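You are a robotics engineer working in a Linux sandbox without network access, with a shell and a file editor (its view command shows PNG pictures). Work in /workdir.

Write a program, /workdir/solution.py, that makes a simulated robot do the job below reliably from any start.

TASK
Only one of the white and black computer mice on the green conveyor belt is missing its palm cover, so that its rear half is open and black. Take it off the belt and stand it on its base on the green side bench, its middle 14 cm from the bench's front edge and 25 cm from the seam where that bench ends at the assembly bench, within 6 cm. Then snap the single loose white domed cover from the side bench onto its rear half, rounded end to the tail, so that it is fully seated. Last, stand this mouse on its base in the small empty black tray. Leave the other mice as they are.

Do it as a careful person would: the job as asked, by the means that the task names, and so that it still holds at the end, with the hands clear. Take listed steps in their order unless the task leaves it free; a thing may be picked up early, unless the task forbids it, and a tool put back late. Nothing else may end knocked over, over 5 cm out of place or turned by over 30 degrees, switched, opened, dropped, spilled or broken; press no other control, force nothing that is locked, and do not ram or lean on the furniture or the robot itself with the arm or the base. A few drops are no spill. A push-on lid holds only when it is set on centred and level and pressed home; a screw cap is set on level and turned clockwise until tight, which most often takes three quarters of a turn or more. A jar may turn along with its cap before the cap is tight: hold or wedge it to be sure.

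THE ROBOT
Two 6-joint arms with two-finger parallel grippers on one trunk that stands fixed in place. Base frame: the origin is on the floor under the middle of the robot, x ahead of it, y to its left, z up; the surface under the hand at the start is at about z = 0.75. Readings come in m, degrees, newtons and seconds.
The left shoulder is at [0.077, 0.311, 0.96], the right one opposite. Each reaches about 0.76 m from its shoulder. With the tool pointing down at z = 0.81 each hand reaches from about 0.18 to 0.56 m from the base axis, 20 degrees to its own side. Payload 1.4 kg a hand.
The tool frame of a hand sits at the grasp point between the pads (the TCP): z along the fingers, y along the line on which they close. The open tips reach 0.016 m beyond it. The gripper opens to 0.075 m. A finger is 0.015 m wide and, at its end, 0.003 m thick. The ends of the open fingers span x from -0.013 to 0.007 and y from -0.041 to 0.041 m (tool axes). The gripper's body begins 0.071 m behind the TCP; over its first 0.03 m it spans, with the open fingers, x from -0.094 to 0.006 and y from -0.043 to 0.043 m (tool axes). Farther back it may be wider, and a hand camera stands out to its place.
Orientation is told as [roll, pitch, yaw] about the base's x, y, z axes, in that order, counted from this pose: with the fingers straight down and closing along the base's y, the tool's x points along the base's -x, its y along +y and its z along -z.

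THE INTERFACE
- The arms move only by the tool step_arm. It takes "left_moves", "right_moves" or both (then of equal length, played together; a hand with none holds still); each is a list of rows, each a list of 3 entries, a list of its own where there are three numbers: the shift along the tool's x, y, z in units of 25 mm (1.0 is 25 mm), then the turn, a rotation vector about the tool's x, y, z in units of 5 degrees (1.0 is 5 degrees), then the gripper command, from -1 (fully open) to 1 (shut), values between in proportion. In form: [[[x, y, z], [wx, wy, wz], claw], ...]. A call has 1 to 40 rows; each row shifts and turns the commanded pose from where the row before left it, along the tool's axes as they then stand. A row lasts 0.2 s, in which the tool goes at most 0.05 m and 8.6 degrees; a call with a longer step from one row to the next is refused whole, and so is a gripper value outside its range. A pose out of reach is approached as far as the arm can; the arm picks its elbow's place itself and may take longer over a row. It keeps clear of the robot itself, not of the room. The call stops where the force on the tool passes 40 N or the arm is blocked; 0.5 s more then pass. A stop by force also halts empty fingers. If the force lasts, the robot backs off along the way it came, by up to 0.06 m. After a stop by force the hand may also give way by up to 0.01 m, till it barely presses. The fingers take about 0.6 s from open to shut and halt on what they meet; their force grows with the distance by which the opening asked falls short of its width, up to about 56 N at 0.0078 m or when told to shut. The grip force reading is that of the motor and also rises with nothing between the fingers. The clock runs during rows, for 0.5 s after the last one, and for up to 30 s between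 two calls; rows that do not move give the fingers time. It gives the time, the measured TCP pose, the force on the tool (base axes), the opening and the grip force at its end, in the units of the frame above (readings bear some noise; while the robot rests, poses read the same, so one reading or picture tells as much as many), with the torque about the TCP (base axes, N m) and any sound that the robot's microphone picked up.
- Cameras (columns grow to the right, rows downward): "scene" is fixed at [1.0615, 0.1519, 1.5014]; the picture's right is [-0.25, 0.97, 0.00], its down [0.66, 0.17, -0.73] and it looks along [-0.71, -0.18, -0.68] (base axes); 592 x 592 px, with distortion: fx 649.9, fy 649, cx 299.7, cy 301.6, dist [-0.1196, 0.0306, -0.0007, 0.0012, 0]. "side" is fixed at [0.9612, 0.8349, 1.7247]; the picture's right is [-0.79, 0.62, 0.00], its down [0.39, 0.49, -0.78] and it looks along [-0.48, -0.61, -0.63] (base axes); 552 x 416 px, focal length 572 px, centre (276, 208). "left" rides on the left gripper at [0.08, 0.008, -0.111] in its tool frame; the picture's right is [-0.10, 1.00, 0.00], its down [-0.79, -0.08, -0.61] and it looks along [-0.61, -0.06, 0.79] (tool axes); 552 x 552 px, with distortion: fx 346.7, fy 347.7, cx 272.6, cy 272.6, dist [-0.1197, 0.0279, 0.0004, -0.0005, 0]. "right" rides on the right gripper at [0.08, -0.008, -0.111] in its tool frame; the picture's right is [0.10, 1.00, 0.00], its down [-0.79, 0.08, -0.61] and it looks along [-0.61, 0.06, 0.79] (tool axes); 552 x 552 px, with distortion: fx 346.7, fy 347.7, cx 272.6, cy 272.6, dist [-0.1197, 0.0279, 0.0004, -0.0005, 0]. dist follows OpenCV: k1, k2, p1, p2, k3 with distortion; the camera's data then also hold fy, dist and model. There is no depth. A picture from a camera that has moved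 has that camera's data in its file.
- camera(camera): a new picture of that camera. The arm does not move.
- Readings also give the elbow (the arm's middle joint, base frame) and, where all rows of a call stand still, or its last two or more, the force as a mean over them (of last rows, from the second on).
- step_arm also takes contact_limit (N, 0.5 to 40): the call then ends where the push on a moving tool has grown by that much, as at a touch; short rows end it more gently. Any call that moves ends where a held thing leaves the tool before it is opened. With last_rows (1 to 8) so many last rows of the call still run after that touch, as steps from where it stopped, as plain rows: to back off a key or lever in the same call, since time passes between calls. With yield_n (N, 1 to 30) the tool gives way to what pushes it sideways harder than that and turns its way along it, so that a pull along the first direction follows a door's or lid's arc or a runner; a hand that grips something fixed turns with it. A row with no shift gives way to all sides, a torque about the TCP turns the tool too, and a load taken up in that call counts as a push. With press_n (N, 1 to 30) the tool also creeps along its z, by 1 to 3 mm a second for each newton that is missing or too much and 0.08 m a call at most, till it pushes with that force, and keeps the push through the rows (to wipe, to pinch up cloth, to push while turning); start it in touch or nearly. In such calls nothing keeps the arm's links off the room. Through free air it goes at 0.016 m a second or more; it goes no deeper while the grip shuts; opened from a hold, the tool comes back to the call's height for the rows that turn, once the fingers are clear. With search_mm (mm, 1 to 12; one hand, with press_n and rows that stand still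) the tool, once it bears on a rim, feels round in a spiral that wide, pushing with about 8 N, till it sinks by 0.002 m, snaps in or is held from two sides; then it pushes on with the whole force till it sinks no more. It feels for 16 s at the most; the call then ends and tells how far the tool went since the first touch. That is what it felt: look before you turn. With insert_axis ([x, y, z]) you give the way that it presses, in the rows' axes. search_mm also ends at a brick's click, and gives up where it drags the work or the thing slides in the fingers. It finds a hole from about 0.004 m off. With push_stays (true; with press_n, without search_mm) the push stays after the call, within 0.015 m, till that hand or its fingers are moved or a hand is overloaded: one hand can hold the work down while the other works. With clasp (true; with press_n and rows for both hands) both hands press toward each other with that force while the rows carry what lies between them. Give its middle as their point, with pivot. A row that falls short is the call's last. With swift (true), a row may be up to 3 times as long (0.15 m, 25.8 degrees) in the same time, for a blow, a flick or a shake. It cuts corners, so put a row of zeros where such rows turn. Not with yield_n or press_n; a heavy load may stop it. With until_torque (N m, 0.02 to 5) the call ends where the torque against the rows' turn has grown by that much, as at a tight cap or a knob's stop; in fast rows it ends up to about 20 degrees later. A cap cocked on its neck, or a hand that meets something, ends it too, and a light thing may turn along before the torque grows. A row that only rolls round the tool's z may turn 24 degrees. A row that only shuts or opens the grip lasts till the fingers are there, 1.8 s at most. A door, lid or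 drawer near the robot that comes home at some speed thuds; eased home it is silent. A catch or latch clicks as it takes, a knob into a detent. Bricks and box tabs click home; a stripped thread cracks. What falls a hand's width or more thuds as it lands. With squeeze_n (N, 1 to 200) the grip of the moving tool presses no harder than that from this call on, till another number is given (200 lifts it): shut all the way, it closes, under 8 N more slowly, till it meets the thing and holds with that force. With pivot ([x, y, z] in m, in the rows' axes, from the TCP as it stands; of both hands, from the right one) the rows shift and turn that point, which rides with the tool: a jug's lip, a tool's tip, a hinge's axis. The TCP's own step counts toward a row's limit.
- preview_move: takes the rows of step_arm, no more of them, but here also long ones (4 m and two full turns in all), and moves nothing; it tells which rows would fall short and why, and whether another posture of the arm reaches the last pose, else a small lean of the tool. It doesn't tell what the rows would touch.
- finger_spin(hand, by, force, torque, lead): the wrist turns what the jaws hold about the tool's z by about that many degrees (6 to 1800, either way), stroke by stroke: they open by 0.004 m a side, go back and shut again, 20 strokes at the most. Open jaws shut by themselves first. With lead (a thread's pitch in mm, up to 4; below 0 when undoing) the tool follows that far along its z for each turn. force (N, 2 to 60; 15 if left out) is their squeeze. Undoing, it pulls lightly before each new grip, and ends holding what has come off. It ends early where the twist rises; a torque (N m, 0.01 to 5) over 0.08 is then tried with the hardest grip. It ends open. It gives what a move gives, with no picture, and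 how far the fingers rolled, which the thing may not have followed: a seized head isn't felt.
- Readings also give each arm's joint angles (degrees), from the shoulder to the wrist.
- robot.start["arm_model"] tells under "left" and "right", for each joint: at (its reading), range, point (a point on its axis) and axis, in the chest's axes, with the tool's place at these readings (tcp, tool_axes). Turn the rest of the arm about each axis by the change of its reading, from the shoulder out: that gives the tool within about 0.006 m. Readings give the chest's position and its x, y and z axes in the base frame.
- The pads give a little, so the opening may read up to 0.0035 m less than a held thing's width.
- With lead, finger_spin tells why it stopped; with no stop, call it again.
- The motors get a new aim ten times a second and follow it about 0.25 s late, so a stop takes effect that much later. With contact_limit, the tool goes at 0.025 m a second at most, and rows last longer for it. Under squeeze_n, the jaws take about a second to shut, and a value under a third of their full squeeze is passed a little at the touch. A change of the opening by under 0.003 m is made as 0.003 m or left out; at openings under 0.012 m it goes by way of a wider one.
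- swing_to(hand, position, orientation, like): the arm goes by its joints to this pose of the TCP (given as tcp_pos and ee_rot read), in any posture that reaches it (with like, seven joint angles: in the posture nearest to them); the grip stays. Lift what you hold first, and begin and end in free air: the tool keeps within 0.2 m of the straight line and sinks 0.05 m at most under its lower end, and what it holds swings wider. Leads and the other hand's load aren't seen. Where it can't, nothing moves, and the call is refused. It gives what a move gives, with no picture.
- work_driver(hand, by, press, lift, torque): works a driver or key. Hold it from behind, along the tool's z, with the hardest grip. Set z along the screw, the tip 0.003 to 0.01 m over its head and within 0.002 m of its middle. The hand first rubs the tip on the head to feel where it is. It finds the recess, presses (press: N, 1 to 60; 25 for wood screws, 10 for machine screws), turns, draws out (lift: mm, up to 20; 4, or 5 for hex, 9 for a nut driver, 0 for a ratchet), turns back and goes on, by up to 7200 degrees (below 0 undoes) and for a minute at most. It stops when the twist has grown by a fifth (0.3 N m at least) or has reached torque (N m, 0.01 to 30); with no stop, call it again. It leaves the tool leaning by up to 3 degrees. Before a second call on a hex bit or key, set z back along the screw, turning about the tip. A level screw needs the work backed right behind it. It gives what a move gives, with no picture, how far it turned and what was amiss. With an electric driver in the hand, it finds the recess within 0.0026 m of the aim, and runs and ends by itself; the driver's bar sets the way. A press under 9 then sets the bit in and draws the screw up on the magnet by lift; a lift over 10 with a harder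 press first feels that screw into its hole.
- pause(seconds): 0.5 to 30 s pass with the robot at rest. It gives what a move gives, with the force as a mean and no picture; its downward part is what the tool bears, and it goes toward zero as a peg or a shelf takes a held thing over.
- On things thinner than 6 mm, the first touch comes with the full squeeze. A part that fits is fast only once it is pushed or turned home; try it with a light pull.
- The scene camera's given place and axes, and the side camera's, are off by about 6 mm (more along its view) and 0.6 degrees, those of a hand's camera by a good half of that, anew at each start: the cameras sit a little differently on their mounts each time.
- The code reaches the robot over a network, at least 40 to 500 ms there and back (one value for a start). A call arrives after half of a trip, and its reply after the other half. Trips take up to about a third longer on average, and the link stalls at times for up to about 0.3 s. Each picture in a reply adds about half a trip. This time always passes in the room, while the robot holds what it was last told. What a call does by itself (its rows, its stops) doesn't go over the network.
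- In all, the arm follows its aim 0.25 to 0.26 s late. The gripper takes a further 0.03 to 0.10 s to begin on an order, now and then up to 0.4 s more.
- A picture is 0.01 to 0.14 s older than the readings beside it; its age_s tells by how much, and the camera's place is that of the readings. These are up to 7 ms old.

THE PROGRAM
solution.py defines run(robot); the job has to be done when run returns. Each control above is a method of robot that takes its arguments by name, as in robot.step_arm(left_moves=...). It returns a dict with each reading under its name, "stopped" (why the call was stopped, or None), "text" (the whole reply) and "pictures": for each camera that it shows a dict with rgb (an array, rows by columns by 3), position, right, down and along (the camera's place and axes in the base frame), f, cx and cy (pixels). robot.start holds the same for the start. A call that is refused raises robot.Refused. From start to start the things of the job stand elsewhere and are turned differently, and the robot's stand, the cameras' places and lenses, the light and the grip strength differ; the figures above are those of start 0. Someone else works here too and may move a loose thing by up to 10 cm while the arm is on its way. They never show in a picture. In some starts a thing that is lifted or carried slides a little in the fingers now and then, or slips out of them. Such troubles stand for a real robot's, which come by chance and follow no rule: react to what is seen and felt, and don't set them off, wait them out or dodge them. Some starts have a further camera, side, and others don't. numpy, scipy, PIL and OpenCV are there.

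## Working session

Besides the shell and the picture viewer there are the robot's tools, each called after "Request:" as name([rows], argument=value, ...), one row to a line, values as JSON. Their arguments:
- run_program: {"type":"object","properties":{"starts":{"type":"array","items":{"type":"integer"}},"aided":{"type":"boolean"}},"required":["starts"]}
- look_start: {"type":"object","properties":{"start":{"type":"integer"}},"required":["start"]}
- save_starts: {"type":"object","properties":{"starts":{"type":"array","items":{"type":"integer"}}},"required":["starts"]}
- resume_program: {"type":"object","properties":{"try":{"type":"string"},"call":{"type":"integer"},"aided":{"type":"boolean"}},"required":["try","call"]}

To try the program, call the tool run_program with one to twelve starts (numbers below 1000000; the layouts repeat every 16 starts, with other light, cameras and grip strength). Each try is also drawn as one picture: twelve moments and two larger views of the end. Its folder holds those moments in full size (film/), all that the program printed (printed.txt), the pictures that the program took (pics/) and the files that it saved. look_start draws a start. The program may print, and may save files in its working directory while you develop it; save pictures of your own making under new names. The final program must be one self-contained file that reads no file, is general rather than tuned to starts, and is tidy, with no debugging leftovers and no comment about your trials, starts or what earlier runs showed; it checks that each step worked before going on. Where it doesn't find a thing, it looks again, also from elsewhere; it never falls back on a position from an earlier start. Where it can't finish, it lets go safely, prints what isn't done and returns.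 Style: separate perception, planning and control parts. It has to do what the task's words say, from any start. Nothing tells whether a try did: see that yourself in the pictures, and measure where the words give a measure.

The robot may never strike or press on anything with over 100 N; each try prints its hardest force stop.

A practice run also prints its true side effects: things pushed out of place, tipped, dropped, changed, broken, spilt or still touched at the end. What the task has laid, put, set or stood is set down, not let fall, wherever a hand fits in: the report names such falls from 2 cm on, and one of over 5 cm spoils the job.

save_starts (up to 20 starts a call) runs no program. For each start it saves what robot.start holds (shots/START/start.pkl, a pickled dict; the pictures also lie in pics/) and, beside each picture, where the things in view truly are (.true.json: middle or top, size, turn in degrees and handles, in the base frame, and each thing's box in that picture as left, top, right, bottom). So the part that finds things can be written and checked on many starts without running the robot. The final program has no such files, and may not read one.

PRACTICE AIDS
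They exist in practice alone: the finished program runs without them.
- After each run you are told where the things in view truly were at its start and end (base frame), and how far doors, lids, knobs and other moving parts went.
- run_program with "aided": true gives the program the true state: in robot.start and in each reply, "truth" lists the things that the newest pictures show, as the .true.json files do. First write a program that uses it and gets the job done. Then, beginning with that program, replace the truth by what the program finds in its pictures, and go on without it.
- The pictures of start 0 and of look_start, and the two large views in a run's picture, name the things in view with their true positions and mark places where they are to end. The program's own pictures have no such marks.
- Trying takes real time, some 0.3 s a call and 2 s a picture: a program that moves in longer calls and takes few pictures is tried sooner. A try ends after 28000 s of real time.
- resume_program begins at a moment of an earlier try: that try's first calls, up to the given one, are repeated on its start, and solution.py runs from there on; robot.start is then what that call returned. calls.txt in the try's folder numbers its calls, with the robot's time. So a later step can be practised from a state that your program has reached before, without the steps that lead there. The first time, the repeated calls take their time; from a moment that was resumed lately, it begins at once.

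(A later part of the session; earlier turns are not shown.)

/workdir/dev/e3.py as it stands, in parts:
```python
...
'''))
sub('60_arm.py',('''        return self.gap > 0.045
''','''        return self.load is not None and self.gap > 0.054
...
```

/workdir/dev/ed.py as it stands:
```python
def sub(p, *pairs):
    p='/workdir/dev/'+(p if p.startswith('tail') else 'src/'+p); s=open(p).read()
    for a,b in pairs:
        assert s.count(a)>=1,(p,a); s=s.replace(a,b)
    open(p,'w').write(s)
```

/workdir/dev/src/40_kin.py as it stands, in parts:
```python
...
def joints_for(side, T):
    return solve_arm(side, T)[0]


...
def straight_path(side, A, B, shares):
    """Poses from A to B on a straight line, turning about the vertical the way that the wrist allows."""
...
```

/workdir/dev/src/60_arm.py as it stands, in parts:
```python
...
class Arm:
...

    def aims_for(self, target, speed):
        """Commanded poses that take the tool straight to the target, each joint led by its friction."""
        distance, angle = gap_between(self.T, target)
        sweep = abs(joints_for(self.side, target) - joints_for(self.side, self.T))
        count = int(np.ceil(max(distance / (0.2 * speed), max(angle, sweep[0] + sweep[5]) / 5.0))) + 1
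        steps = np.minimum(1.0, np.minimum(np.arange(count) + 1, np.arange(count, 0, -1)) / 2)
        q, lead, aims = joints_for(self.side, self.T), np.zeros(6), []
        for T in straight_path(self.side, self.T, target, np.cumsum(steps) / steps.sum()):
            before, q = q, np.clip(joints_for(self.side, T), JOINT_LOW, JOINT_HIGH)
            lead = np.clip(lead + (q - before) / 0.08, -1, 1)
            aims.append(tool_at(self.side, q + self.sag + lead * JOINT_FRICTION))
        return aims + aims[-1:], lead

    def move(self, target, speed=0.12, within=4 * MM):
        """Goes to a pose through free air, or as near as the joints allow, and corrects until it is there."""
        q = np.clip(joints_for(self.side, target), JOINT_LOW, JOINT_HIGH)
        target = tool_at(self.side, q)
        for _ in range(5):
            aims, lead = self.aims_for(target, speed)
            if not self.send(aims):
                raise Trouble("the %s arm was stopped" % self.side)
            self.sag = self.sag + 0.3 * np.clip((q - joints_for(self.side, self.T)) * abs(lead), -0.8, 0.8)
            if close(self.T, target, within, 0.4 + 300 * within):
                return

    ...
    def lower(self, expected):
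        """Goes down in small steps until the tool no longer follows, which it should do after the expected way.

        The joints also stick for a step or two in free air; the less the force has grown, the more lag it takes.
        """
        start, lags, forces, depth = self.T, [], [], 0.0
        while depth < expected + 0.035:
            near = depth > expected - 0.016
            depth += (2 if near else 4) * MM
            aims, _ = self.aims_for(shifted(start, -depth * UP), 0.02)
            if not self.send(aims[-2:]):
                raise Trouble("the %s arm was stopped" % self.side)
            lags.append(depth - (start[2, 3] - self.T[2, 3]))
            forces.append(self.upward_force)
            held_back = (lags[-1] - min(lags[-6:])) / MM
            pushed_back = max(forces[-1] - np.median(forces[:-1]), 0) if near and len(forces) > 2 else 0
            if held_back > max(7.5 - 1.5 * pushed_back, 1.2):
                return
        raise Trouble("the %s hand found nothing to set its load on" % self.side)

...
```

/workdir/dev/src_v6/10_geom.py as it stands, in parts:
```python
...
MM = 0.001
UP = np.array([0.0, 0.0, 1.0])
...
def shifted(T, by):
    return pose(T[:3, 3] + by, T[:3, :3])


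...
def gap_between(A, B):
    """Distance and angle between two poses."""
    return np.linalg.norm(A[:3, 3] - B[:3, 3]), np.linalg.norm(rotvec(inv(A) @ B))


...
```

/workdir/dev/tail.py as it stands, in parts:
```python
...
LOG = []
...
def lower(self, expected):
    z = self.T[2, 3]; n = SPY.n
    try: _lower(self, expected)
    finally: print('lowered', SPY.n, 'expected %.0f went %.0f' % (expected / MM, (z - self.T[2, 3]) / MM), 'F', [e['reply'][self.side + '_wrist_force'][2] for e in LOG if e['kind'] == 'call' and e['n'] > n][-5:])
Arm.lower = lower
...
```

```bash
cd /workdir/dev; export OMP_NUM_THREADS=1 OPENBLAS_NUM_THREADS=1; python - <<'E'
from ed import *
sub('60_arm.py',
('''    def aims_for(self, target, speed):
        """Commanded poses that take the tool straight to the target, each joint led by its friction."""
        distance, angle = gap_between(self.T, target)
        sweep = abs(joints_for(self.side, target) - joints_for(self.side, self.T))
''','''    def aims_for(self, start, target, speed):
        """Commanded poses that take the tool straight to the target, each joint led by its friction."""
        distance, angle = gap_between(start, target)
        sweep = abs(joints_for(self.side, target) - joints_for(self.side, start))
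'''),
('''        q, lead, aims = joints_for(self.side, self.T), np.zeros(6), []
        for T in straight_path(self.side, self.T, target, np.cumsum(steps) / steps.sum()):
''','''        q, lead, aims = joints_for(self.side, start), np.zeros(6), []
        for T in straight_path(self.side, start, target, np.cumsum(steps) / steps.sum()):
'''),
('self.aims_for(target, speed)','self.aims_for(self.T, target, speed)'),
('self.aims_for(shifted(start, -depth * UP), 0.02)','self.aims_for(start, shifted(start, -depth * UP), 0.02)'))
sub('tail.py',("""'F', [e['reply'][self.side + '_wrist_force'][2] for e in LOG if e['kind'] == 'call' and e['n'] > n][-5:])""",
"""'F', [e['reply'][self.side + '_wrist_force'][2] for e in LOG if e['kind'] == 'call' and e['n'] > n][-5:], 'dz', -np.diff([z] + [e['reply'][self.side + '_tcp_pos'][2] for e in LOG if e['kind'] == 'call' and e['n'] > n]) / MM)"""))
E
grep -n "aims_for" src/* fault.py; ./build.sh tail.py
```

```text
src/60_arm.py:57:    def aims_for(self, start, target, speed):
src/60_arm.py:75:            aims, lead = self.aims_for(self.T, target, speed)
src/60_arm.py:107:            aims, _ = self.aims_for(start, shifted(start, -depth * UP), 0.02)
fault.py:18:        aims, _ = self.aims_for(target, a[0] if a else .1); k = max(1, min(int(f * len(aims)), len(aims) - 1))
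1674 ../solution.py
```

Request:
run_program(starts=[200010,220011,200011,220012,220009,220006])

```text
start 200010: the program ran to its end; ended at 257 s after 162 calls; force stops 0; side effects: none; picture: runs/040_start200010/film.png
truly, at the start (base frame, m): loose-covered mouse middle [0.696, 0.188, 0.772], turned -93.0 degrees; side bench top [0.39, 0.18, 0.75], turned -90.0 degrees; black tray top [0.421, -0.154, 0.754], turned 13.0 degrees; white palm cover middle [0.39, 0.03, 0.762], turned -90.0 degrees; black parts tray middle [0.421, -0.154, 0.76], turned 13.0 degrees; frosted light guide middle [0.565, -0.115, 0.757], turned -81.0 degrees; frosted light guide middle [0.58, -0.138, 0.759], turned 0.0 degrees; scroll wheel middle [0.605, 0.096, 0.777], turned to -0.0 degrees (shut 0.0, open 360.0); frosted light guide middle [0.593, -0.125, 0.752], turned -157.0 degrees; frosted light guide middle [0.595, -0.139, 0.758], turned -134.0 degrees; right mouse button middle [0.618, 0.111, 0.78], turned to -0.0 degrees (shut 0.0, open 1.0); frosted light guide middle [0.598, -0.151, 0.76], turned -110.0 degrees; left mouse button middle [0.608, 0.076, 0.78], turned to -0.0 degrees (shut 0.0, open 1.0); frosted light guide middle [0.605, -0.164, 0.77], turned -179.0 degrees; frosted light guide middle [0.606, -0.168, 0.761], turned -111.0 degrees; yellow speed button middle [0.629, 0.089, 0.787], slid to -0.0 (shut 0.0, open 0.001)
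truly, at the end (base frame, m): loose-covered mouse middle [0.417, -0.152, 0.773], turned -153.0 degrees; side bench top [0.39, 0.18, 0.75], turned -90.0 degrees; black tray top [0.421, -0.154, 0.754], turned 13.0 degrees; bag of light guides middle [0.405, 0.601, 0.798], turned -90.0 degrees; white palm cover middle [0.434, -0.186, 0.778], turned -153.0 degrees; yellow thumb button middle [0.383, -0.154, 0.776], slid to -0.0 (shut 0.0, open 0.001); frosted light guide middle [0.421, -0.161, 0.782], turned -153.0 degrees; yellow speed button middle [0.412, -0.143, 0.788], slid to -0.0 (shut 0.0, open 0.001); left mouse button middle [0.388, -0.136, 0.781], turned to -0.0 degrees (shut 0.0, open 1.0); scroll wheel middle [0.616, 0.4, 0.777], turned to -0.0 degrees (shut 0.0, open 360.0); right mouse button middle [0.624, 0.418, 0.78], turned to -0.0 degrees (shut 0.0, open 1.0); black parts tray middle [0.421, -0.154, 0.76], turned 13.0 degrees; left mouse button middle [0.624, 0.382, 0.78], turned to -0.0 degrees (shut 0.0, open 1.0); scroll wheel middle [0.401, -0.121, 0.778], turned to -0.0 degrees (shut 0.0, open 360.0); yellow speed button middle [0.641, 0.4, 0.787], slid to -0.0 (shut 0.0, open 0.001); right mouse button middle [0.421, -0.12, 0.781], turned to -0.0 degrees (shut 0.0, open 1.0)
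truly, parts that move: scroll wheel turns from 0 (shut) to 360 (open) degrees: -0 at the start, -0 to -0 on the way, -0 at the end; right mouse button turns from 0 (shut) to 1 (open) degrees: -0 at the start, -0 to -0 on the way, -0 at the end; left mouse button turns from 0 (shut) to 1 (open) degrees: -0 at the start, -0 to -0 on the way, -0 at the end; yellow speed button slides from 0 (shut) to 1 (open) mm: -0 at the start, -0 to -0 on the way, -0 at the end; yellow thumb button slides from 0 (shut) to 1 (open) mm: -0 at the start, -0 to -0 on the way, -0 at the end; scroll wheel turns from 0 (shut) to 360 (open) degrees: -0 at the start, -0 to -0 on the way, -0 at the end; right mouse button turns from 0 (shut) to 1 (open) degrees: -0 at the start, -0 to -0 on the way, -0 at the end; left mouse button turns from 0 (shut) to 1 (open) degrees: -0 at the start, -0 to -0 on the way, 0 at the end
Done.
end 162 t=257

start 220011: the program ran to its end; ended at 245 s after 157 calls; force stops 0; side effects: none; picture: runs/040_start220011/film.png
truly, at the start (base frame, m): loose-covered mouse middle [0.583, 0.157, 0.772], turned -99.0 degrees; side bench top [0.34, 0.13, 0.75], turned -90.0 degrees; black tray top [0.316, -0.187, 0.754], turned 36.0 degrees; black parts tray middle [0.316, -0.187, 0.76], turned 36.0 degrees; white palm cover middle [0.34, -0.02, 0.762], turned -90.0 degrees; bag of light guides middle [0.355, 0.55, 0.798], turned -90.0 degrees; frosted light guide middle [0.515, -0.165, 0.757], turned -81.0 degrees; frosted light guide middle [0.53, -0.188, 0.759], turned 0.0 degrees; frosted light guide middle [0.543, -0.175, 0.752], turned -157.0 degrees; frosted light guide middle [0.545, -0.189, 0.758], turned -134.0 degrees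; frosted light guide middle [0.548, -0.201, 0.76], turned -110.0 degrees; frosted light guide middle [0.555, -0.214, 0.77], turned -180.0 degrees; frosted light guide middle [0.556, -0.218, 0.761], turned -111.0 degrees; frosted light guide middle [0.57, -0.202, 0.767], turned 52.0 degrees; left mouse button middle [0.558, 0.026, 0.78], turned to -0.0 degrees (shut 0.0, open 1.0); frosted light guide middle [0.562, -0.224, 0.754], turned -131.0 degrees
truly, at the end (base frame, m): loose-covered mouse middle [0.315, -0.188, 0.773], turned -144.0 degrees; side bench top [0.34, 0.13, 0.75], turned -90.0 degrees; black tray top [0.316, -0.187, 0.754], turned 36.0 degrees; bag of light guides middle [0.355, 0.55, 0.798], turned -90.0 degrees; white palm cover middle [0.338, -0.219, 0.778], turned -144.0 degrees; frosted light guide middle [0.321, -0.196, 0.782], turned -144.0 degrees; yellow thumb button middle [0.282, -0.196, 0.776], slid to -0.0 (shut 0.0, open 0.001); yellow speed button middle [0.309, -0.18, 0.788], slid to -0.0 (shut 0.0, open 0.001); left mouse button middle [0.284, -0.177, 0.781], turned to -0.0 degrees (shut 0.0, open 1.0); black parts tray middle [0.316, -0.187, 0.76], turned 36.0 degrees; scroll wheel middle [0.294, -0.16, 0.778], turned to 0.0 degrees (shut 0.0, open 360.0); right mouse button middle [0.314, -0.155, 0.781], turned to -0.0 degrees (shut 0.0, open 1.0); right mouse button middle [0.574, 0.368, 0.78], turned to -0.0 degrees (shut 0.0, open 1.0); scroll wheel middle [0.566, 0.35, 0.777], turned to -0.0 degrees (shut 0.0, open 360.0); left mouse button middle [0.574, 0.332, 0.78], turned to -0.0 degrees (shut 0.0, open 1.0); yellow speed button middle [0.591, 0.35, 0.787], slid to -0.0 (shut 0.0, open 0.001)
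truly, parts that move: left mouse button turns from 0 (shut) to 1 (open) degrees: -0 at the start, -0 to -0 on the way, -0 at the end; right mouse button turns from 0 (shut) to 1 (open) degrees: -0 at the start, -0 to -0 on the way, -0 at the end; scroll wheel turns from 0 (shut) to 360 (open) degrees: -0 at the start, -0 to -0 on the way, 0 at the end; left mouse button turns from 0 (shut) to 1 (open) degrees: -0 at the start, -0 to -0 on the way, -0 at the end; yellow speed button slides from 0 (shut) to 1 (open) mm: -0 at the start, -0 to -0 on the way, -0 at the end; left mouse button turns from 0 (shut) to 1 (open) degrees: -0 at the start, -0 to -0 on the way, -0 at the end; yellow thumb button slides from 0 (shut) to 1 (open) mm: -0 at the start, -0 to -0 on the way, -0 at the end; right mouse button turns from 0 (shut) to 1 (open) degrees: -0 at the start, -0 to -0 on the way, -0 at the end
Done.
end 157 t=244

start 200011: the program ran to its end; ended at 249 s after 164 calls; force stops 0; side effects: none; picture: runs/040_start200011/film.png
truly, at the start (base frame, m): loose-covered mouse middle [0.583, 0.157, 0.772], turned -99.0 degrees; side bench top [0.34, 0.13, 0.75], turned -90.0 degrees; black tray top [0.316, -0.187, 0.754], turned 36.0 degrees; bag of light guides middle [0.355, 0.55, 0.798], turned -90.0 degrees; white palm cover middle [0.34, -0.02, 0.762], turned -90.0 degrees; black parts tray middle [0.316, -0.187, 0.76], turned 36.0 degrees; left mouse button middle [0.554, 0.689, 0.78], turned to -0.0 degrees (shut 0.0, open 1.0); yellow thumb button middle [0.564, 0.673, 0.775], slid to -0.0 (shut 0.0, open 0.001); right mouse button middle [0.562, 0.724, 0.78], turned to -0.0 degrees (shut 0.0, open 1.0); right mouse button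 middle [0.574, 0.368, 0.78], turned to -0.0 degrees (shut 0.0, open 1.0); frosted light guide middle [0.515, -0.165, 0.757], turned -81.0 degrees; scroll wheel middle [0.566, 0.35, 0.777], turned to -0.0 degrees (shut 0.0, open 360.0); finished mouse middle [0.584, 0.7, 0.772], turned -104.0 degrees; yellow speed button middle [0.591, 0.35, 0.787], slid to -0.0 (shut 0.0, open 0.001); left mouse button middle [0.574, 0.332, 0.78], turned to -0.0 degrees (shut 0.0, open 1.0); frosted light guide middle [0.53, -0.188, 0.759], turned 0.0 degrees
truly, at the end (base frame, m): loose-covered mouse middle [0.316, -0.193, 0.773], turned -137.0 degrees; side bench top [0.34, 0.13, 0.75], turned -90.0 degrees; black tray top [0.316, -0.187, 0.754], turned 36.0 degrees; bag of light guides middle [0.355, 0.55, 0.798], turned -90.0 degrees; white palm cover middle [0.343, -0.222, 0.778], turned -137.0 degrees; yellow thumb button middle [0.285, -0.205, 0.776], slid to -0.0 (shut 0.0, open 0.001); frosted light guide middle [0.324, -0.201, 0.782], turned -137.0 degrees; yellow speed button middle [0.31, -0.186, 0.788], slid to -0.0 (shut 0.0, open 0.001); left mouse button middle [0.285, -0.187, 0.781], turned to -0.0 degrees (shut 0.0, open 1.0); black parts tray middle [0.316, -0.187, 0.76], turned 36.0 degrees; scroll wheel middle [0.293, -0.168, 0.778], turned to 0.0 degrees (shut 0.0, open 360.0); right mouse button middle [0.312, -0.162, 0.781], turned to -0.0 degrees (shut 0.0, open 1.0); right mouse button middle [0.574, 0.368, 0.78], turned to -0.0 degrees (shut 0.0, open 1.0); scroll wheel middle [0.566, 0.35, 0.777], turned to -0.0 degrees (shut 0.0, open 360.0); left mouse button middle [0.574, 0.332, 0.78], turned to -0.0 degrees (shut 0.0, open 1.0); yellow speed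 button middle [0.591, 0.35, 0.787], slid to -0.0 (shut 0.0, open 0.001)
truly, parts that move: left mouse button turns from 0 (shut) to 1 (open) degrees: -0 at the start, -0 to -0 on the way, -0 at the end; yellow thumb button slides from 0 (shut) to 1 (open) mm: -0 at the start, -0 to -0 on the way, -0 at the end; right mouse button turns from 0 (shut) to 1 (open) degrees: -0 at the start, -0 to -0 on the way, -0 at the end; right mouse button turns from 0 (shut) to 1 (open) degrees: -0 at the start, -0 to -0 on the way, -0 at the end; scroll wheel turns from 0 (shut) to 360 (open) degrees: -0 at the start, -0 to -0 on the way, 0 at the end; yellow speed button slides from 0 (shut) to 1 (open) mm: -0 at the start, -0 to -0 on the way, -0 at the end; left mouse button turns from 0 (shut) to 1 (open) degrees: -0 at the start, -0 to -0 on the way, -0 at the end; right mouse button turns from 0 (shut) to 1 (open) degrees: -0 at the start, -0 to -0 on the way, -0 at the end
Done.
end 164 t=249

start 220012: the program ran to its end; ended at 324 s after 197 calls; force stops 0; side effects: none; picture: runs/040_start220012/film.png
truly, at the start (base frame, m): loose-covered mouse middle [0.614, 0.251, 0.772], turned -90.0 degrees; side bench top [0.29, 0.18, 0.75], turned -90.0 degrees; black tray top [0.321, -0.15, 0.754], turned 156.0 degrees; bag of light guides middle [0.305, 0.6, 0.798], turned -90.0 degrees; white palm cover middle [0.29, 0.03, 0.762], turned -90.0 degrees; black parts tray middle [0.321, -0.15, 0.76], turned 156.0 degrees; frosted light guide middle [0.465, -0.115, 0.757], turned -81.0 degrees; frosted light guide middle [0.48, -0.138, 0.759], turned 0.0 degrees; frosted light guide middle [0.493, -0.125, 0.752], turned -157.0 degrees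; frosted light guide middle [0.495, -0.139, 0.758], turned -134.0 degrees; frosted light guide middle [0.498, -0.151, 0.76], turned -110.0 degrees; frosted light guide middle [0.505, -0.164, 0.77], turned -180.0 degrees; frosted light guide middle [0.506, -0.168, 0.761], turned -111.0 degrees; left mouse button middle [0.508, 0.076, 0.78], turned to -0.0 degrees (shut 0.0, open 1.0); frosted light guide middle [0.52, -0.152, 0.767], turned 52.0 degrees; yellow thumb button middle [0.518, 0.06, 0.775], slid to -0.0 (shut 0.0, open 0.001)
truly, at the end (base frame, m): loose-covered mouse middle [0.318, -0.152, 0.773], turned -24.0 degrees; side bench top [0.29, 0.18, 0.75], turned -90.0 degrees; black tray top [0.321, -0.15, 0.754], turned 156.0 degrees; bag of light guides middle [0.305, 0.6, 0.798], turned -90.0 degrees; scroll wheel middle [0.516, 0.4, 0.777], turned to -0.0 degrees (shut 0.0, open 360.0); right mouse button middle [0.524, 0.418, 0.78], turned to -0.0 degrees (shut 0.0, open 1.0); left mouse button middle [0.524, 0.382, 0.78], turned to -0.0 degrees (shut 0.0, open 1.0); yellow speed button middle [0.541, 0.4, 0.787], slid to -0.0 (shut 0.0, open 0.001); yellow thumb button middle [0.538, 0.369, 0.775], slid to -0.0 (shut 0.0, open 0.001); finished mouse middle [0.551, 0.4, 0.772], turned -90.0 degrees; scroll wheel middle [0.304, -0.184, 0.778], turned to -0.0 degrees (shut 0.0, open 360.0); left mouse button middle [0.324, -0.184, 0.781], turned to -0.0 degrees (shut 0.0, open 1.0); frosted light guide middle [0.561, 0.4, 0.781], turned -90.0 degrees; right mouse button middle [0.291, -0.169, 0.781], turned to -0.0 degrees (shut 0.0, open 1.0); yellow thumb button middle [0.341, -0.176, 0.776], slid to -0.0 (shut 0.0, open 0.001); yellow speed button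 middle [0.314, -0.161, 0.788], slid to -0.0 (shut 0.0, open 0.001)
truly, parts that move: left mouse button turns from 0 (shut) to 1 (open) degrees: -0 at the start, -0 to -0 on the way, -0 at the end; yellow thumb button slides from 0 (shut) to 1 (open) mm: -0 at the start, -0 to -0 on the way, -0 at the end; scroll wheel turns from 0 (shut) to 360 (open) degrees: -0 at the start, -0 to -0 on the way, -0 at the end; right mouse button turns from 0 (shut) to 1 (open) degrees: -0 at the start, -0 to -0 on the way, -0 at the end; yellow speed button slides from 0 (shut) to 1 (open) mm: -0 at the start, -0 to -0 on the way, -0 at the end; scroll wheel turns from 0 (shut) to 360 (open) degrees: -0 at the start, -0 to -0 on the way, -0 at the end; right mouse button turns from 0 (shut) to 1 (open) degrees: -0 at the start, -0 to -0 on the way, -0 at the end; left mouse button turns from 0 (shut) to 1 (open) degrees: -0 at the start, -0 to -0 on the way, -0 at the end
Done.
end 197 t=323

start 220009: the program ran to its end; ended at 300 s after 176 calls; force stops 0; side effects: none; picture: runs/040_start220009/film.png
truly, at the start (base frame, m): loose-covered mouse middle [0.631, 0.243, 0.772], turned -82.0 degrees; side bench top [0.34, 0.13, 0.75], turned -90.0 degrees; black tray top [0.361, -0.317, 0.754], turned 162.0 degrees; bag of light guides middle [0.355, 0.55, 0.798], turned -90.0 degrees; white palm cover middle [0.34, -0.02, 0.762], turned -90.0 degrees; black parts tray middle [0.361, -0.317, 0.76], turned 162.0 degrees; left mouse button middle [0.554, 0.689, 0.78], turned to -0.0 degrees (shut 0.0, open 1.0); yellow thumb button middle [0.564, 0.673, 0.775], slid to -0.0 (shut 0.0, open 0.001); scroll wheel middle [0.55, 0.709, 0.777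], turned to -0.0 degrees (shut 0.0, open 360.0); frosted light guide middle [0.515, -0.165, 0.757], turned -81.0 degrees; yellow speed button middle [0.574, 0.703, 0.787], slid to -0.0 (shut 0.0, open 0.001); frosted light guide middle [0.53, -0.188, 0.759], turned 0.0 degrees; right mouse button middle [0.562, 0.724, 0.78], turned to -0.0 degrees (shut 0.0, open 1.0); right mouse button middle [0.574, 0.368, 0.78], turned to -0.0 degrees (shut 0.0, open 1.0); frosted light guide middle [0.545, -0.189, 0.758], turned -134.0 degrees; frosted light guide middle [0.543, -0.175, 0.752], turned -157.0 degrees
truly, at the end (base frame, m): loose-covered mouse middle [0.36, -0.314, 0.773], turned -25.0 degrees; side bench top [0.34, 0.13, 0.75], turned -90.0 degrees; black tray top [0.361, -0.317, 0.754], turned 162.0 degrees; bag of light guides middle [0.355, 0.55, 0.798], turned -90.0 degrees; scroll wheel middle [0.346, -0.345, 0.778], turned to 0.0 degrees (shut 0.0, open 360.0); right mouse button middle [0.332, -0.33, 0.781], turned to -0.0 degrees (shut 0.0, open 1.0); left mouse button middle [0.366, -0.345, 0.781], turned to -0.0 degrees (shut 0.0, open 1.0); yellow speed button middle [0.356, -0.322, 0.788], slid to -0.0 (shut 0.0, open 0.001); yellow thumb button middle [0.383, -0.338, 0.776], slid to -0.0 (shut 0.0, open 0.001); frosted light guide middle [0.365, -0.304, 0.782], turned -25.0 degrees; black parts tray middle [0.361, -0.317, 0.76], turned 162.0 degrees; white palm cover middle [0.376, -0.278, 0.778], turned -25.0 degrees; right mouse button middle [0.574, 0.368, 0.78], turned to -0.0 degrees (shut 0.0, open 1.0); scroll wheel middle [0.566, 0.35, 0.777], turned to -0.0 degrees (shut 0.0, open 360.0); left mouse button middle [0.574, 0.332, 0.78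], turned to -0.0 degrees (shut 0.0, open 1.0); yellow speed button middle [0.591, 0.35, 0.787], slid to -0.0 (shut 0.0, open 0.001)
truly, parts that move: left mouse button turns from 0 (shut) to 1 (open) degrees: -0 at the start, -0 to -0 on the way, -0 at the end; yellow thumb button slides from 0 (shut) to 1 (open) mm: -0 at the start, -0 to -0 on the way, -0 at the end; scroll wheel turns from 0 (shut) to 360 (open) degrees: -0 at the start, -0 to -0 on the way, 0 at the end; yellow speed button slides from 0 (shut) to 1 (open) mm: -0 at the start, -0 to -0 on the way, -0 at the end; right mouse button turns from 0 (shut) to 1 (open) degrees: -0 at the start, -0 to -0 on the way, -0 at the end; right mouse button turns from 0 (shut) to 1 (open) degrees: -0 at the start, -0 to -0 on the way, -0 at the end; right mouse button turns from 0 (shut) to 1 (open) degrees: -0 at the start, -0 to -0 on the way, -0 at the end; scroll wheel turns from 0 (shut) to 360 (open) degrees: -0 at the start, -0 to -0 on the way, -0 at the end
Done.
end 176 t=300

start 220006: the program ran to its end; ended at 277 s after 162 calls; force stops 0; side effects: none; picture: runs/040_start220006/film.png
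truly, at the start (base frame, m): loose-covered mouse middle [0.694, 0.196, 0.772], turned 77.0 degrees; side bench top [0.39, 0.13, 0.75], turned -90.0 degrees; black tray top [0.414, -0.223, 0.754], turned 88.0 degrees; white palm cover middle [0.39, -0.02, 0.762], turned -90.0 degrees; black parts tray middle [0.414, -0.223, 0.76], turned 88.0 degrees; frosted light guide middle [0.565, -0.165, 0.757], turned -81.0 degrees; frosted light guide middle [0.58, -0.188, 0.759], turned 0.0 degrees; frosted light guide middle [0.593, -0.175, 0.752], turned -157.0 degrees; frosted light guide middle [0.595, -0.189, 0.758], turned -134.0 degrees; frosted light guide middle [0.598, -0.201, 0.76], turned -110.0 degrees; left mouse button middle [0.624, 0.332, 0.78], turned to -0.0 degrees (shut 0.0, open 1.0); scroll wheel middle [0.605, 0.046, 0.777], turned to -0.0 degrees (shut 0.0, open 360.0); right mouse button middle [0.618, 0.061, 0.78], turned to -0.0 degrees (shut 0.0, open 1.0); scroll wheel middle [0.616, 0.35, 0.777], turned to -0.0 degrees (shut 0.0, open 360.0); frosted light guide middle [0.605, -0.214, 0.77], turned -180.0 degrees; frosted light guide middle [0.606, -0.218, 0.761], turned -111.0 degrees
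truly, at the end (base frame, m): loose-covered mouse middle [0.421, -0.221, 0.773], turned 96.0 degrees; side bench top [0.39, 0.13, 0.75], turned -90.0 degrees; black tray top [0.414, -0.223, 0.754], turned 88.0 degrees; bag of light guides middle [0.405, 0.55, 0.798], turned -90.0 degrees; white palm cover middle [0.382, -0.225, 0.778], turned 95.0 degrees; frosted light guide middle [0.41, -0.222, 0.782], turned 96.0 degrees; yellow speed button middle [0.43, -0.22, 0.788], slid to -0.0 (shut 0.0, open 0.001); right mouse button middle [0.449, -0.237, 0.781], turned to -0.0 degrees (shut 0.0, open 1.0); black parts tray middle [0.414, -0.223, 0.76], turned 88.0 degrees; scroll wheel middle [0.455, -0.218, 0.778], turned to -0.0 degrees (shut 0.0, open 360.0); left mouse button middle [0.445, -0.2, 0.781], turned to -0.0 degrees (shut 0.0, open 1.0); yellow thumb button middle [0.43, -0.189, 0.776], slid to -0.0 (shut 0.0, open 0.001); scroll wheel middle [0.616, 0.35, 0.777], turned to -0.0 degrees (shut 0.0, open 360.0); right mouse button middle [0.624, 0.368, 0.78], turned to -0.0 degrees (shut 0.0, open 1.0); left mouse button middle [0.624, 0.332, 0.78], turned to -0.0 degrees (shut 0.0, open 1.0); yellow speed button middle [0.641, 0.35, 0.787], slid to -0.0 (shut 0.0, open 0.001)
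truly, parts that move: left mouse button turns from 0 (shut) to 1 (open) degrees: -0 at the start, -0 to -0 on the way, -0 at the end; scroll wheel turns from 0 (shut) to 360 (open) degrees: -0 at the start, -0 to -0 on the way, -0 at the end; right mouse button turns from 0 (shut) to 1 (open) degrees: -0 at the start, -0 to -0 on the way, -0 at the end; scroll wheel turns from 0 (shut) to 360 (open) degrees: -0 at the start, -0 to -0 on the way, -0 at the end; scroll wheel turns from 0 (shut) to 360 (open) degrees: -0 at the start, -0 to -0 on the way, -0 at the end; right mouse button turns from 0 (shut) to 1 (open) degrees: -0 at the start, -0 to -0 on the way, -0 at the end; left mouse button turns from 0 (shut) to 1 (open) degrees: -0 at the start, -0 to -0 on the way, -0 at the end; yellow speed button slides from 0 (shut) to 1 (open) mm: -0 at the start, -0 to -0 on the way, -0 at the end
Done.
end 162 t=276
```

```bash
cd /workdir/runs; for d in 040_*; do echo == $d; grep -E "!|lowered|TROUBLE|in tray" $d/out.txt | cut -c1-220; done
```

```text
== 040_start200010
lowered 48 expected 38 went 45 F [3.7, 3.9, 2.7, 4.2, 5.9] dz [3.4 5.6 3.1 3.4 3.6 4.7 1.2 2.8 1.9 2.4 1.3 2.  1.7 0.5 1.2 1.3 1.7 1.9 0.8]
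   ! 113 step_arm ['heard: snap']
lowered 153 expected 32 went 20 F [-0.8, 1.3, 0.1, 0.5, 0.1] dz [10.5  1.4  1.8  5.2  1.6 -0.4]
in tray [  -3.8   12.7    2.3   -1.1   -3.5 -167.3] True
== 040_start200011
lowered 39 expected 24 went 25 F [1.5, 0.7, 0.6, 1.8, 4.7] dz [3.1 3.8 5.4 0.4 2.9 1.7 2.5 0.8 1.9 1.7 0.3]
   ! 101 step_arm ['heard: snap']
lowered 155 expected 32 went 36 F [0.7, 0.8, 2.2, 1.6, 2.6] dz [4.  4.3 2.6 5.5 3.5 2.1 2.8 0.5 2.4 0.7 4.  1.7 1.  0.3 0.2 0.1]
in tray [  -5.     1.9    5.4    0.    -1.4 -172.9] True
== 040_start220006
lowered 41 expected 21 went 16 F [1.8, 0.6, 2.1, 3.0, 4.3] dz [3.  3.3 2.3 1.7 2.6 1.6 1.5 0.1 0.2 0.2]
   ! 99 step_arm ['heard: snap']
lowered 153 expected 32 went 34 F [1.5, 0.8, 2.6, 1.8, 3.9] dz [3.6 4.3 3.7 4.5 4.  1.7 2.1 1.4 3.3 1.4 1.7 1.  0.8 0.6]
in tray [  -2.4   10.2    0.3    0.6    1.3 -172.6] True
== 040_start220009
lowered 58 expected 21 went 24 F [0.4, 1.5, 1.5, 3.9, 5.6] dz [ 4.4  4.5  1.3  2.   1.6  1.9  2.   2.   2.   2.1  0.3 -0. ]
   ! 118 step_arm ['heard: snap']
lowered 167 expected 32 went 32 F [0.9, 0.6, 0.9, 2.1, 3.2] dz [3.9 3.8 3.8 4.3 3.9 2.2 1.7 1.7 2.7 1.6 1.8 0.3 0.2]
in tray [-3.4  1.3  4.3 -1.5 -0.7 -7.5] True
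== 040_start220011
lowered 40 expected 25 went 24 F [1.4, 0.6, 1.9, 3.4, 4.3] dz [3.9 4.2 4.2 2.3 1.5 1.9 2.1 2.  1.7 0.2 0.2]
   ! 95 step_arm ['heard: snap']
lowered 148 expected 32 went 33 F [0.2, 0.3, 2.3, 1.9, 1.5] dz [ 1.8  5.   5.5  2.6  4.2  0.3  2.5  3.4  1.9  2.8 -0.2  1.7  1.   0.4  0.1]
in tray [   0.1    3.6    3.6    0.3    0.7 -180. ] True
== 040_start220012
lowered 36 expected 23 went 21 F [0.8, 0.6, 0.7, 2.4, 4.6] dz [5.5 4.1 1.2 2.1 1.5 2.2 2.4 1.2 0.4]
   ! 137 step_arm ['heard: snap']
lowered 189 expected 32 went 35 F [1.4, 0.5, 0.8, 3.4, 6.6] dz [4.2 4.6 4.1 3.2 3.4 2.5 2.6 1.3 2.7 2.  2.3 1.3 0.5 0.7]
in tray [-3.  -4.7  4.4 -1.8  0.2 -0.5] True
```

```bash
cd /workdir/dev; ls; wc -l src/*; cat build.sh; cp -r src src_v7 2>/dev/null; ls /workdir
```

```text
base0.py
build.sh
calls.py
cam0.py
e1.py
e2.py
e3.py
e4.py
e5.py
e6.py
ed.py
exp1.py
exp2.py
exp3.py
exp4.py
exp5.py
exp6.py
exp7.py
exp8.py
f3.pkl
fault.py
faults.py
fit2.py
fit3.py
fitfinger.py
fitmodel.py
hull.py
kin.py
kin0.py
lib.py
low.pkl
m1.png
m2.png
model1.pkl
model2.pkl
model3.pkl
model4.pkl
mont.py
own.pkl
p3.pkl
q3.pkl
r17_0.pkl
r17_1.pkl
sfm.py
sfm2.py
sfm3.py
show.py
sm.sh
src
src_v1
src_v2
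src_v3
src_v4
src_v5
src_v6
sv0.pkl
sv1.pkl
t.py
t10.py
t11.py
t12.py
t13.py
t14.py
t15.py
t16.py
t17.py
t18.py
t19.py
t2.py
t20.py
t21.py
t22.py
t23.py
t24.py
t25.py
t26.py
t27.py
t28.py
t29.py
t3.py
t30.py
t31.py
t32.py
t33.py
t34.py
t35.py
t36.py
t37.py
t38.py
t39.py
t4.py
t40.py
t41.py
t41.txt
t42.py
t43.py
t44.py
t45.py
t5.py
t6.py
t7.py
t8.py
t9.py
tail.py
zoom.py
  108 src/10_geom.py
  120 src/20_shapes.py
  138 src/30_view.py
  156 src/31_fit.py
   70 src/32_locate.py
   53 src/33_bench.py
   79 src/40_kin.py
  230 src/41_plan.py
  166 src/60_arm.py
  458 src/70_job.py
 1578 total
#!/bin/bash
# usage: build.sh [extra files...]
cd /workdir/dev; cat src/[0-8]*.py "$@" > ../solution.py; python -m py_compile ../solution.py && wc -l ../solution.py
__pycache__
dev
pics
runs
shots
solution.py
start0
```

```bash
cd /workdir/dev; cat src/60_arm*
```

```text
# ======================================================================================
# Control: one arm with its gripper and camera
# ======================================================================================

JOINT_FRICTION = np.array([0.16, 0.68, 0.3, 0.17, 0.3, 0.24])    # how far each joint trails its aim, in degrees
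JOINT_STIFFNESS = np.array([1.4, 1.4, 1.4, 0.7, 0.17, 0.17])     # N m for each degree
FREE_HEIGHT = TABLE_HEIGHT + 0.085                               # an empty hand passes over the loose things here
PARKED = {"left": pose((0.28, 0.48, 0.95), tool_rotation(20, 0)),
          "right": pose((0.28, -0.46, 0.95), tool_rotation(-20, 0))}


class Trouble(Exception):
    """A step did not work."""


class Arm:
    """Poses are in the base frame as this arm reports it; its camera measures things in that same frame."""

    def __init__(self, robot, side):
        self.robot, self.side = robot, side
        self.claw, self.heard_snap, self.slipped = -1.0, False, False
        self.sag = self.empty_sag = np.zeros(6)     # what the joints' aims need on top of the angles wanted
        self.load = self.held = None                # the thing in the fingers, and its pose in the tool frame
        self.way_back = None                        # the tool's pose after it had lifted the load, and by how much
        self.read(robot.start)
        self.aim = self.T
        self.given_mount = inv(self.T) @ View(robot.start["pictures"][side]).T
        self.mount, self.mount_fits = self.given_mount, []

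    def read(self, reply):
        self.T = pose(reply[self.side + "_tcp_pos"], turn("xyz", reply[self.side + "_ee_rot"]) @ DOWN)
        self.gap = reply[self.side + "_finger_gap"]
        self.upward_force = reply[self.side + "_wrist_force"][2]
        self.heard_snap |= "snap" in reply["text"]
        self.slipped |= "left the tool" in reply["text"]

    def send(self, aims, **options):
        """Plays a list of commanded poses; tells whether it got to their end or near it."""
        for first in range(0, len(aims), 40):
            rows, last = [], self.aim
            for aim in aims[first:first + 40]:
                step, last = inv(last) @ aim, aim
                rows.append([(step[:3, 3] / 0.025).tolist(), (rotvec(step) / 5).tolist(), self.claw])
            try:
                reply = self.robot.step_arm(**{self.side + "_moves": rows}, **options)
            except self.robot.Refused as refusal:
                raise Trouble("a move was refused (%s)" % refusal)
            self.read(reply)
            if reply["stopped"] or "out of reach" in reply["text"]:
                self.aim = self.T
                return not reply["stopped"] and gap_between(self.T, aims[-1])[0] < 0.015
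            self.aim = last
        return True

    def aims_for(self, start, target, speed):
        """Commanded poses that take the tool straight to the target, each joint led by its friction."""
        distance, angle = gap_between(start, target)
        sweep = abs(joints_for(self.side, target) - joints_for(self.side, start))
        count = int(np.ceil(max(distance / (0.2 * speed), max(angle, sweep[0] + sweep[5]) / 5.0))) + 1
        steps = np.minimum(1.0, np.minimum(np.arange(count) + 1, np.arange(count, 0, -1)) / 2)
        q, lead, aims = joints_for(self.side, start), np.zeros(6), []
        for T in straight_path(self.side, start, target, np.cumsum(steps) / steps.sum()):
            before, q = q, np.clip(joints_for(self.side, T), JOINT_LOW, JOINT_HIGH)
            lead = np.clip(lead + (q - before) / 0.08, -1, 1)
            aims.append(tool_at(self.side, q + self.sag + lead * JOINT_FRICTION))
        return aims + aims[-1:], lead

    def move(self, target, speed=0.12, within=4 * MM):
        """Goes to a pose through free air, or as near as the joints allow, and corrects until it is there."""
        q = np.clip(joints_for(self.side, target), JOINT_LOW, JOINT_HIGH)
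        target = tool_at(self.side, q)
        for _ in range(5):
            aims, lead = self.aims_for(self.T, target, speed)
            if not self.send(aims):
                raise Trouble("the %s arm was stopped" % self.side)
            self.sag = self.sag + 0.3 * np.clip((q - joints_for(self.side, self.T)) * abs(lead), -0.8, 0.8)
            if close(self.T, target, within, 0.4 + 300 * within):
                return

    def rise(self, height):
        if self.T[2, 3] < height - 0.01:
            self.move(shifted(self.T, (height - self.T[2, 3]) * UP), 0.08, 0.01)

    def travel(self, target):
        """Takes the empty hand to a pose, over the things on the table."""
        if np.linalg.norm(target[:2, 3] - self.T[:2, 3]) > 0.02 or gap_between(self.T, target)[1] > 12:
            self.rise(FREE_HEIGHT)
            self.move(shifted(target, max(FREE_HEIGHT - target[2, 3], 0) * UP), 0.18, 0.012)
        self.move(target, 0.1, 0.006)

    def park(self):
        if gap_between(self.T, PARKED[self.side])[0] > 0.03:
            self.rise(FREE_HEIGHT + 0.05)
            self.move(PARKED[self.side], 0.2, 0.02)

    def lower(self, expected):
        """Goes down in small steps until the tool no longer follows, which it should do after the expected way.

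        The joints also stick for a step or two in free air; the less the force has grown, the more lag it takes.
        """
        start, lags, forces, depth = self.T, [], [], 0.0
        while depth < expected + 0.035:
            near = depth > expected - 0.016
            depth += (2 if near else 4) * MM
            aims, _ = self.aims_for(start, shifted(start, -depth * UP), 0.02)
            if not self.send(aims[-2:]):
                raise Trouble("the %s arm was stopped" % self.side)
            lags.append(depth - (start[2, 3] - self.T[2, 3]))
            forces.append(self.upward_force)
            held_back = (lags[-1] - min(lags[-6:])) / MM
            pushed_back = max(forces[-1] - np.median(forces[:-1]), 0) if near and len(forces) > 2 else 0
            if held_back > max(7.5 - 1.5 * pushed_back, 1.2):
                return
        raise Trouble("the %s hand found nothing to set its load on" % self.side)

    def push(self, tool, point, force):
        """Lets a point (tool frame) bear with a force vector on what it meets when the tool is at this pose."""
        q = joints_for(self.side, tool)
        moved = np.array([apply(tool_at(self.side, q + 0.01 * e), point) for e in np.eye(6)])
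        torques = (moved - apply(tool, point)) / np.radians(0.01) @ force
        aim = tool_at(self.side, q + self.sag + torques / JOINT_STIFFNESS)
        self.send(straight_path(self.side, self.aim, aim, [*np.arange(1, 9) / 8, 1, 1]))

    def ease_off(self, by):
        """Takes a push back, and lifts the tool a little."""
        self.send(straight_path(self.side, self.aim, shifted(self.T, by * UP), np.arange(1, 9) / 8))

    def holds(self):
        return self.gap > 0.054 and not self.slipped

    def shut(self, squeeze):
        self.claw, self.empty_sag, self.slipped = 1.0, self.sag, False
        self.send([self.aim] * 6, squeeze_n=squeeze)

    def open(self):
        self.send([self.T])
        self.claw, self.sag, self.load = -1.0, self.empty_sag, None
        self.send([self.aim] * 6)

    def look(self):
        """A picture of the hand's camera, with the hand itself masked."""
        view = View(self.robot.camera(camera=self.side)["pictures"][self.side])
        tool = view.T @ inv(self.given_mount)
        if self.claw < 0 and len(self.mount_fits) < 5:
            self.calibrate(view)
        view.T = tool @ self.mount
        tips, roots = fingers(np.reshape(FINGER_TIP, (-1, 3)), self.gap), fingers(FINGER_ROOT, self.gap)
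        for body in [np.r_[tip, root[:3]] for tip, root in zip(tips, roots)] + list(roots) + [np.array(PALM)]:
            view.silhouette(apply(inv(self.mount), body * MM), 3, view.hidden)
        return view

    def look_at(self, place, heading, distance=0.27):
        """A picture of the table around a pose, from a distance."""
        self.travel(viewpoint(self.side, self.mount, level(place)[:3, 3], heading, distance))
        return self.look()

    def calibrate(self, view):
        """Finds how the camera really sits from the open fingertips in its picture."""
        shape = {str(k): Part(tip, "dark", open_end=-1) for k, tip in enumerate(fingers(FINGER_TIP, self.gap))}
        guess = inv(self.given_mount)
        fit = fit_shape(view, shape, guess, (0.3, 0.3, 0.3, 4, 4, 4), (16, 12, 9, 6, 4, 3, 2, 2), 2.0)
        if fit.good(0.75):
            self.mount_fits.append(np.r_[rotvec(inv(guess) @ fit.T), (inv(guess) @ fit.T)[:3, 3] / MM])
            self.mount = inv(guess @ nudge(np.median(self.mount_fits, 0)))
```

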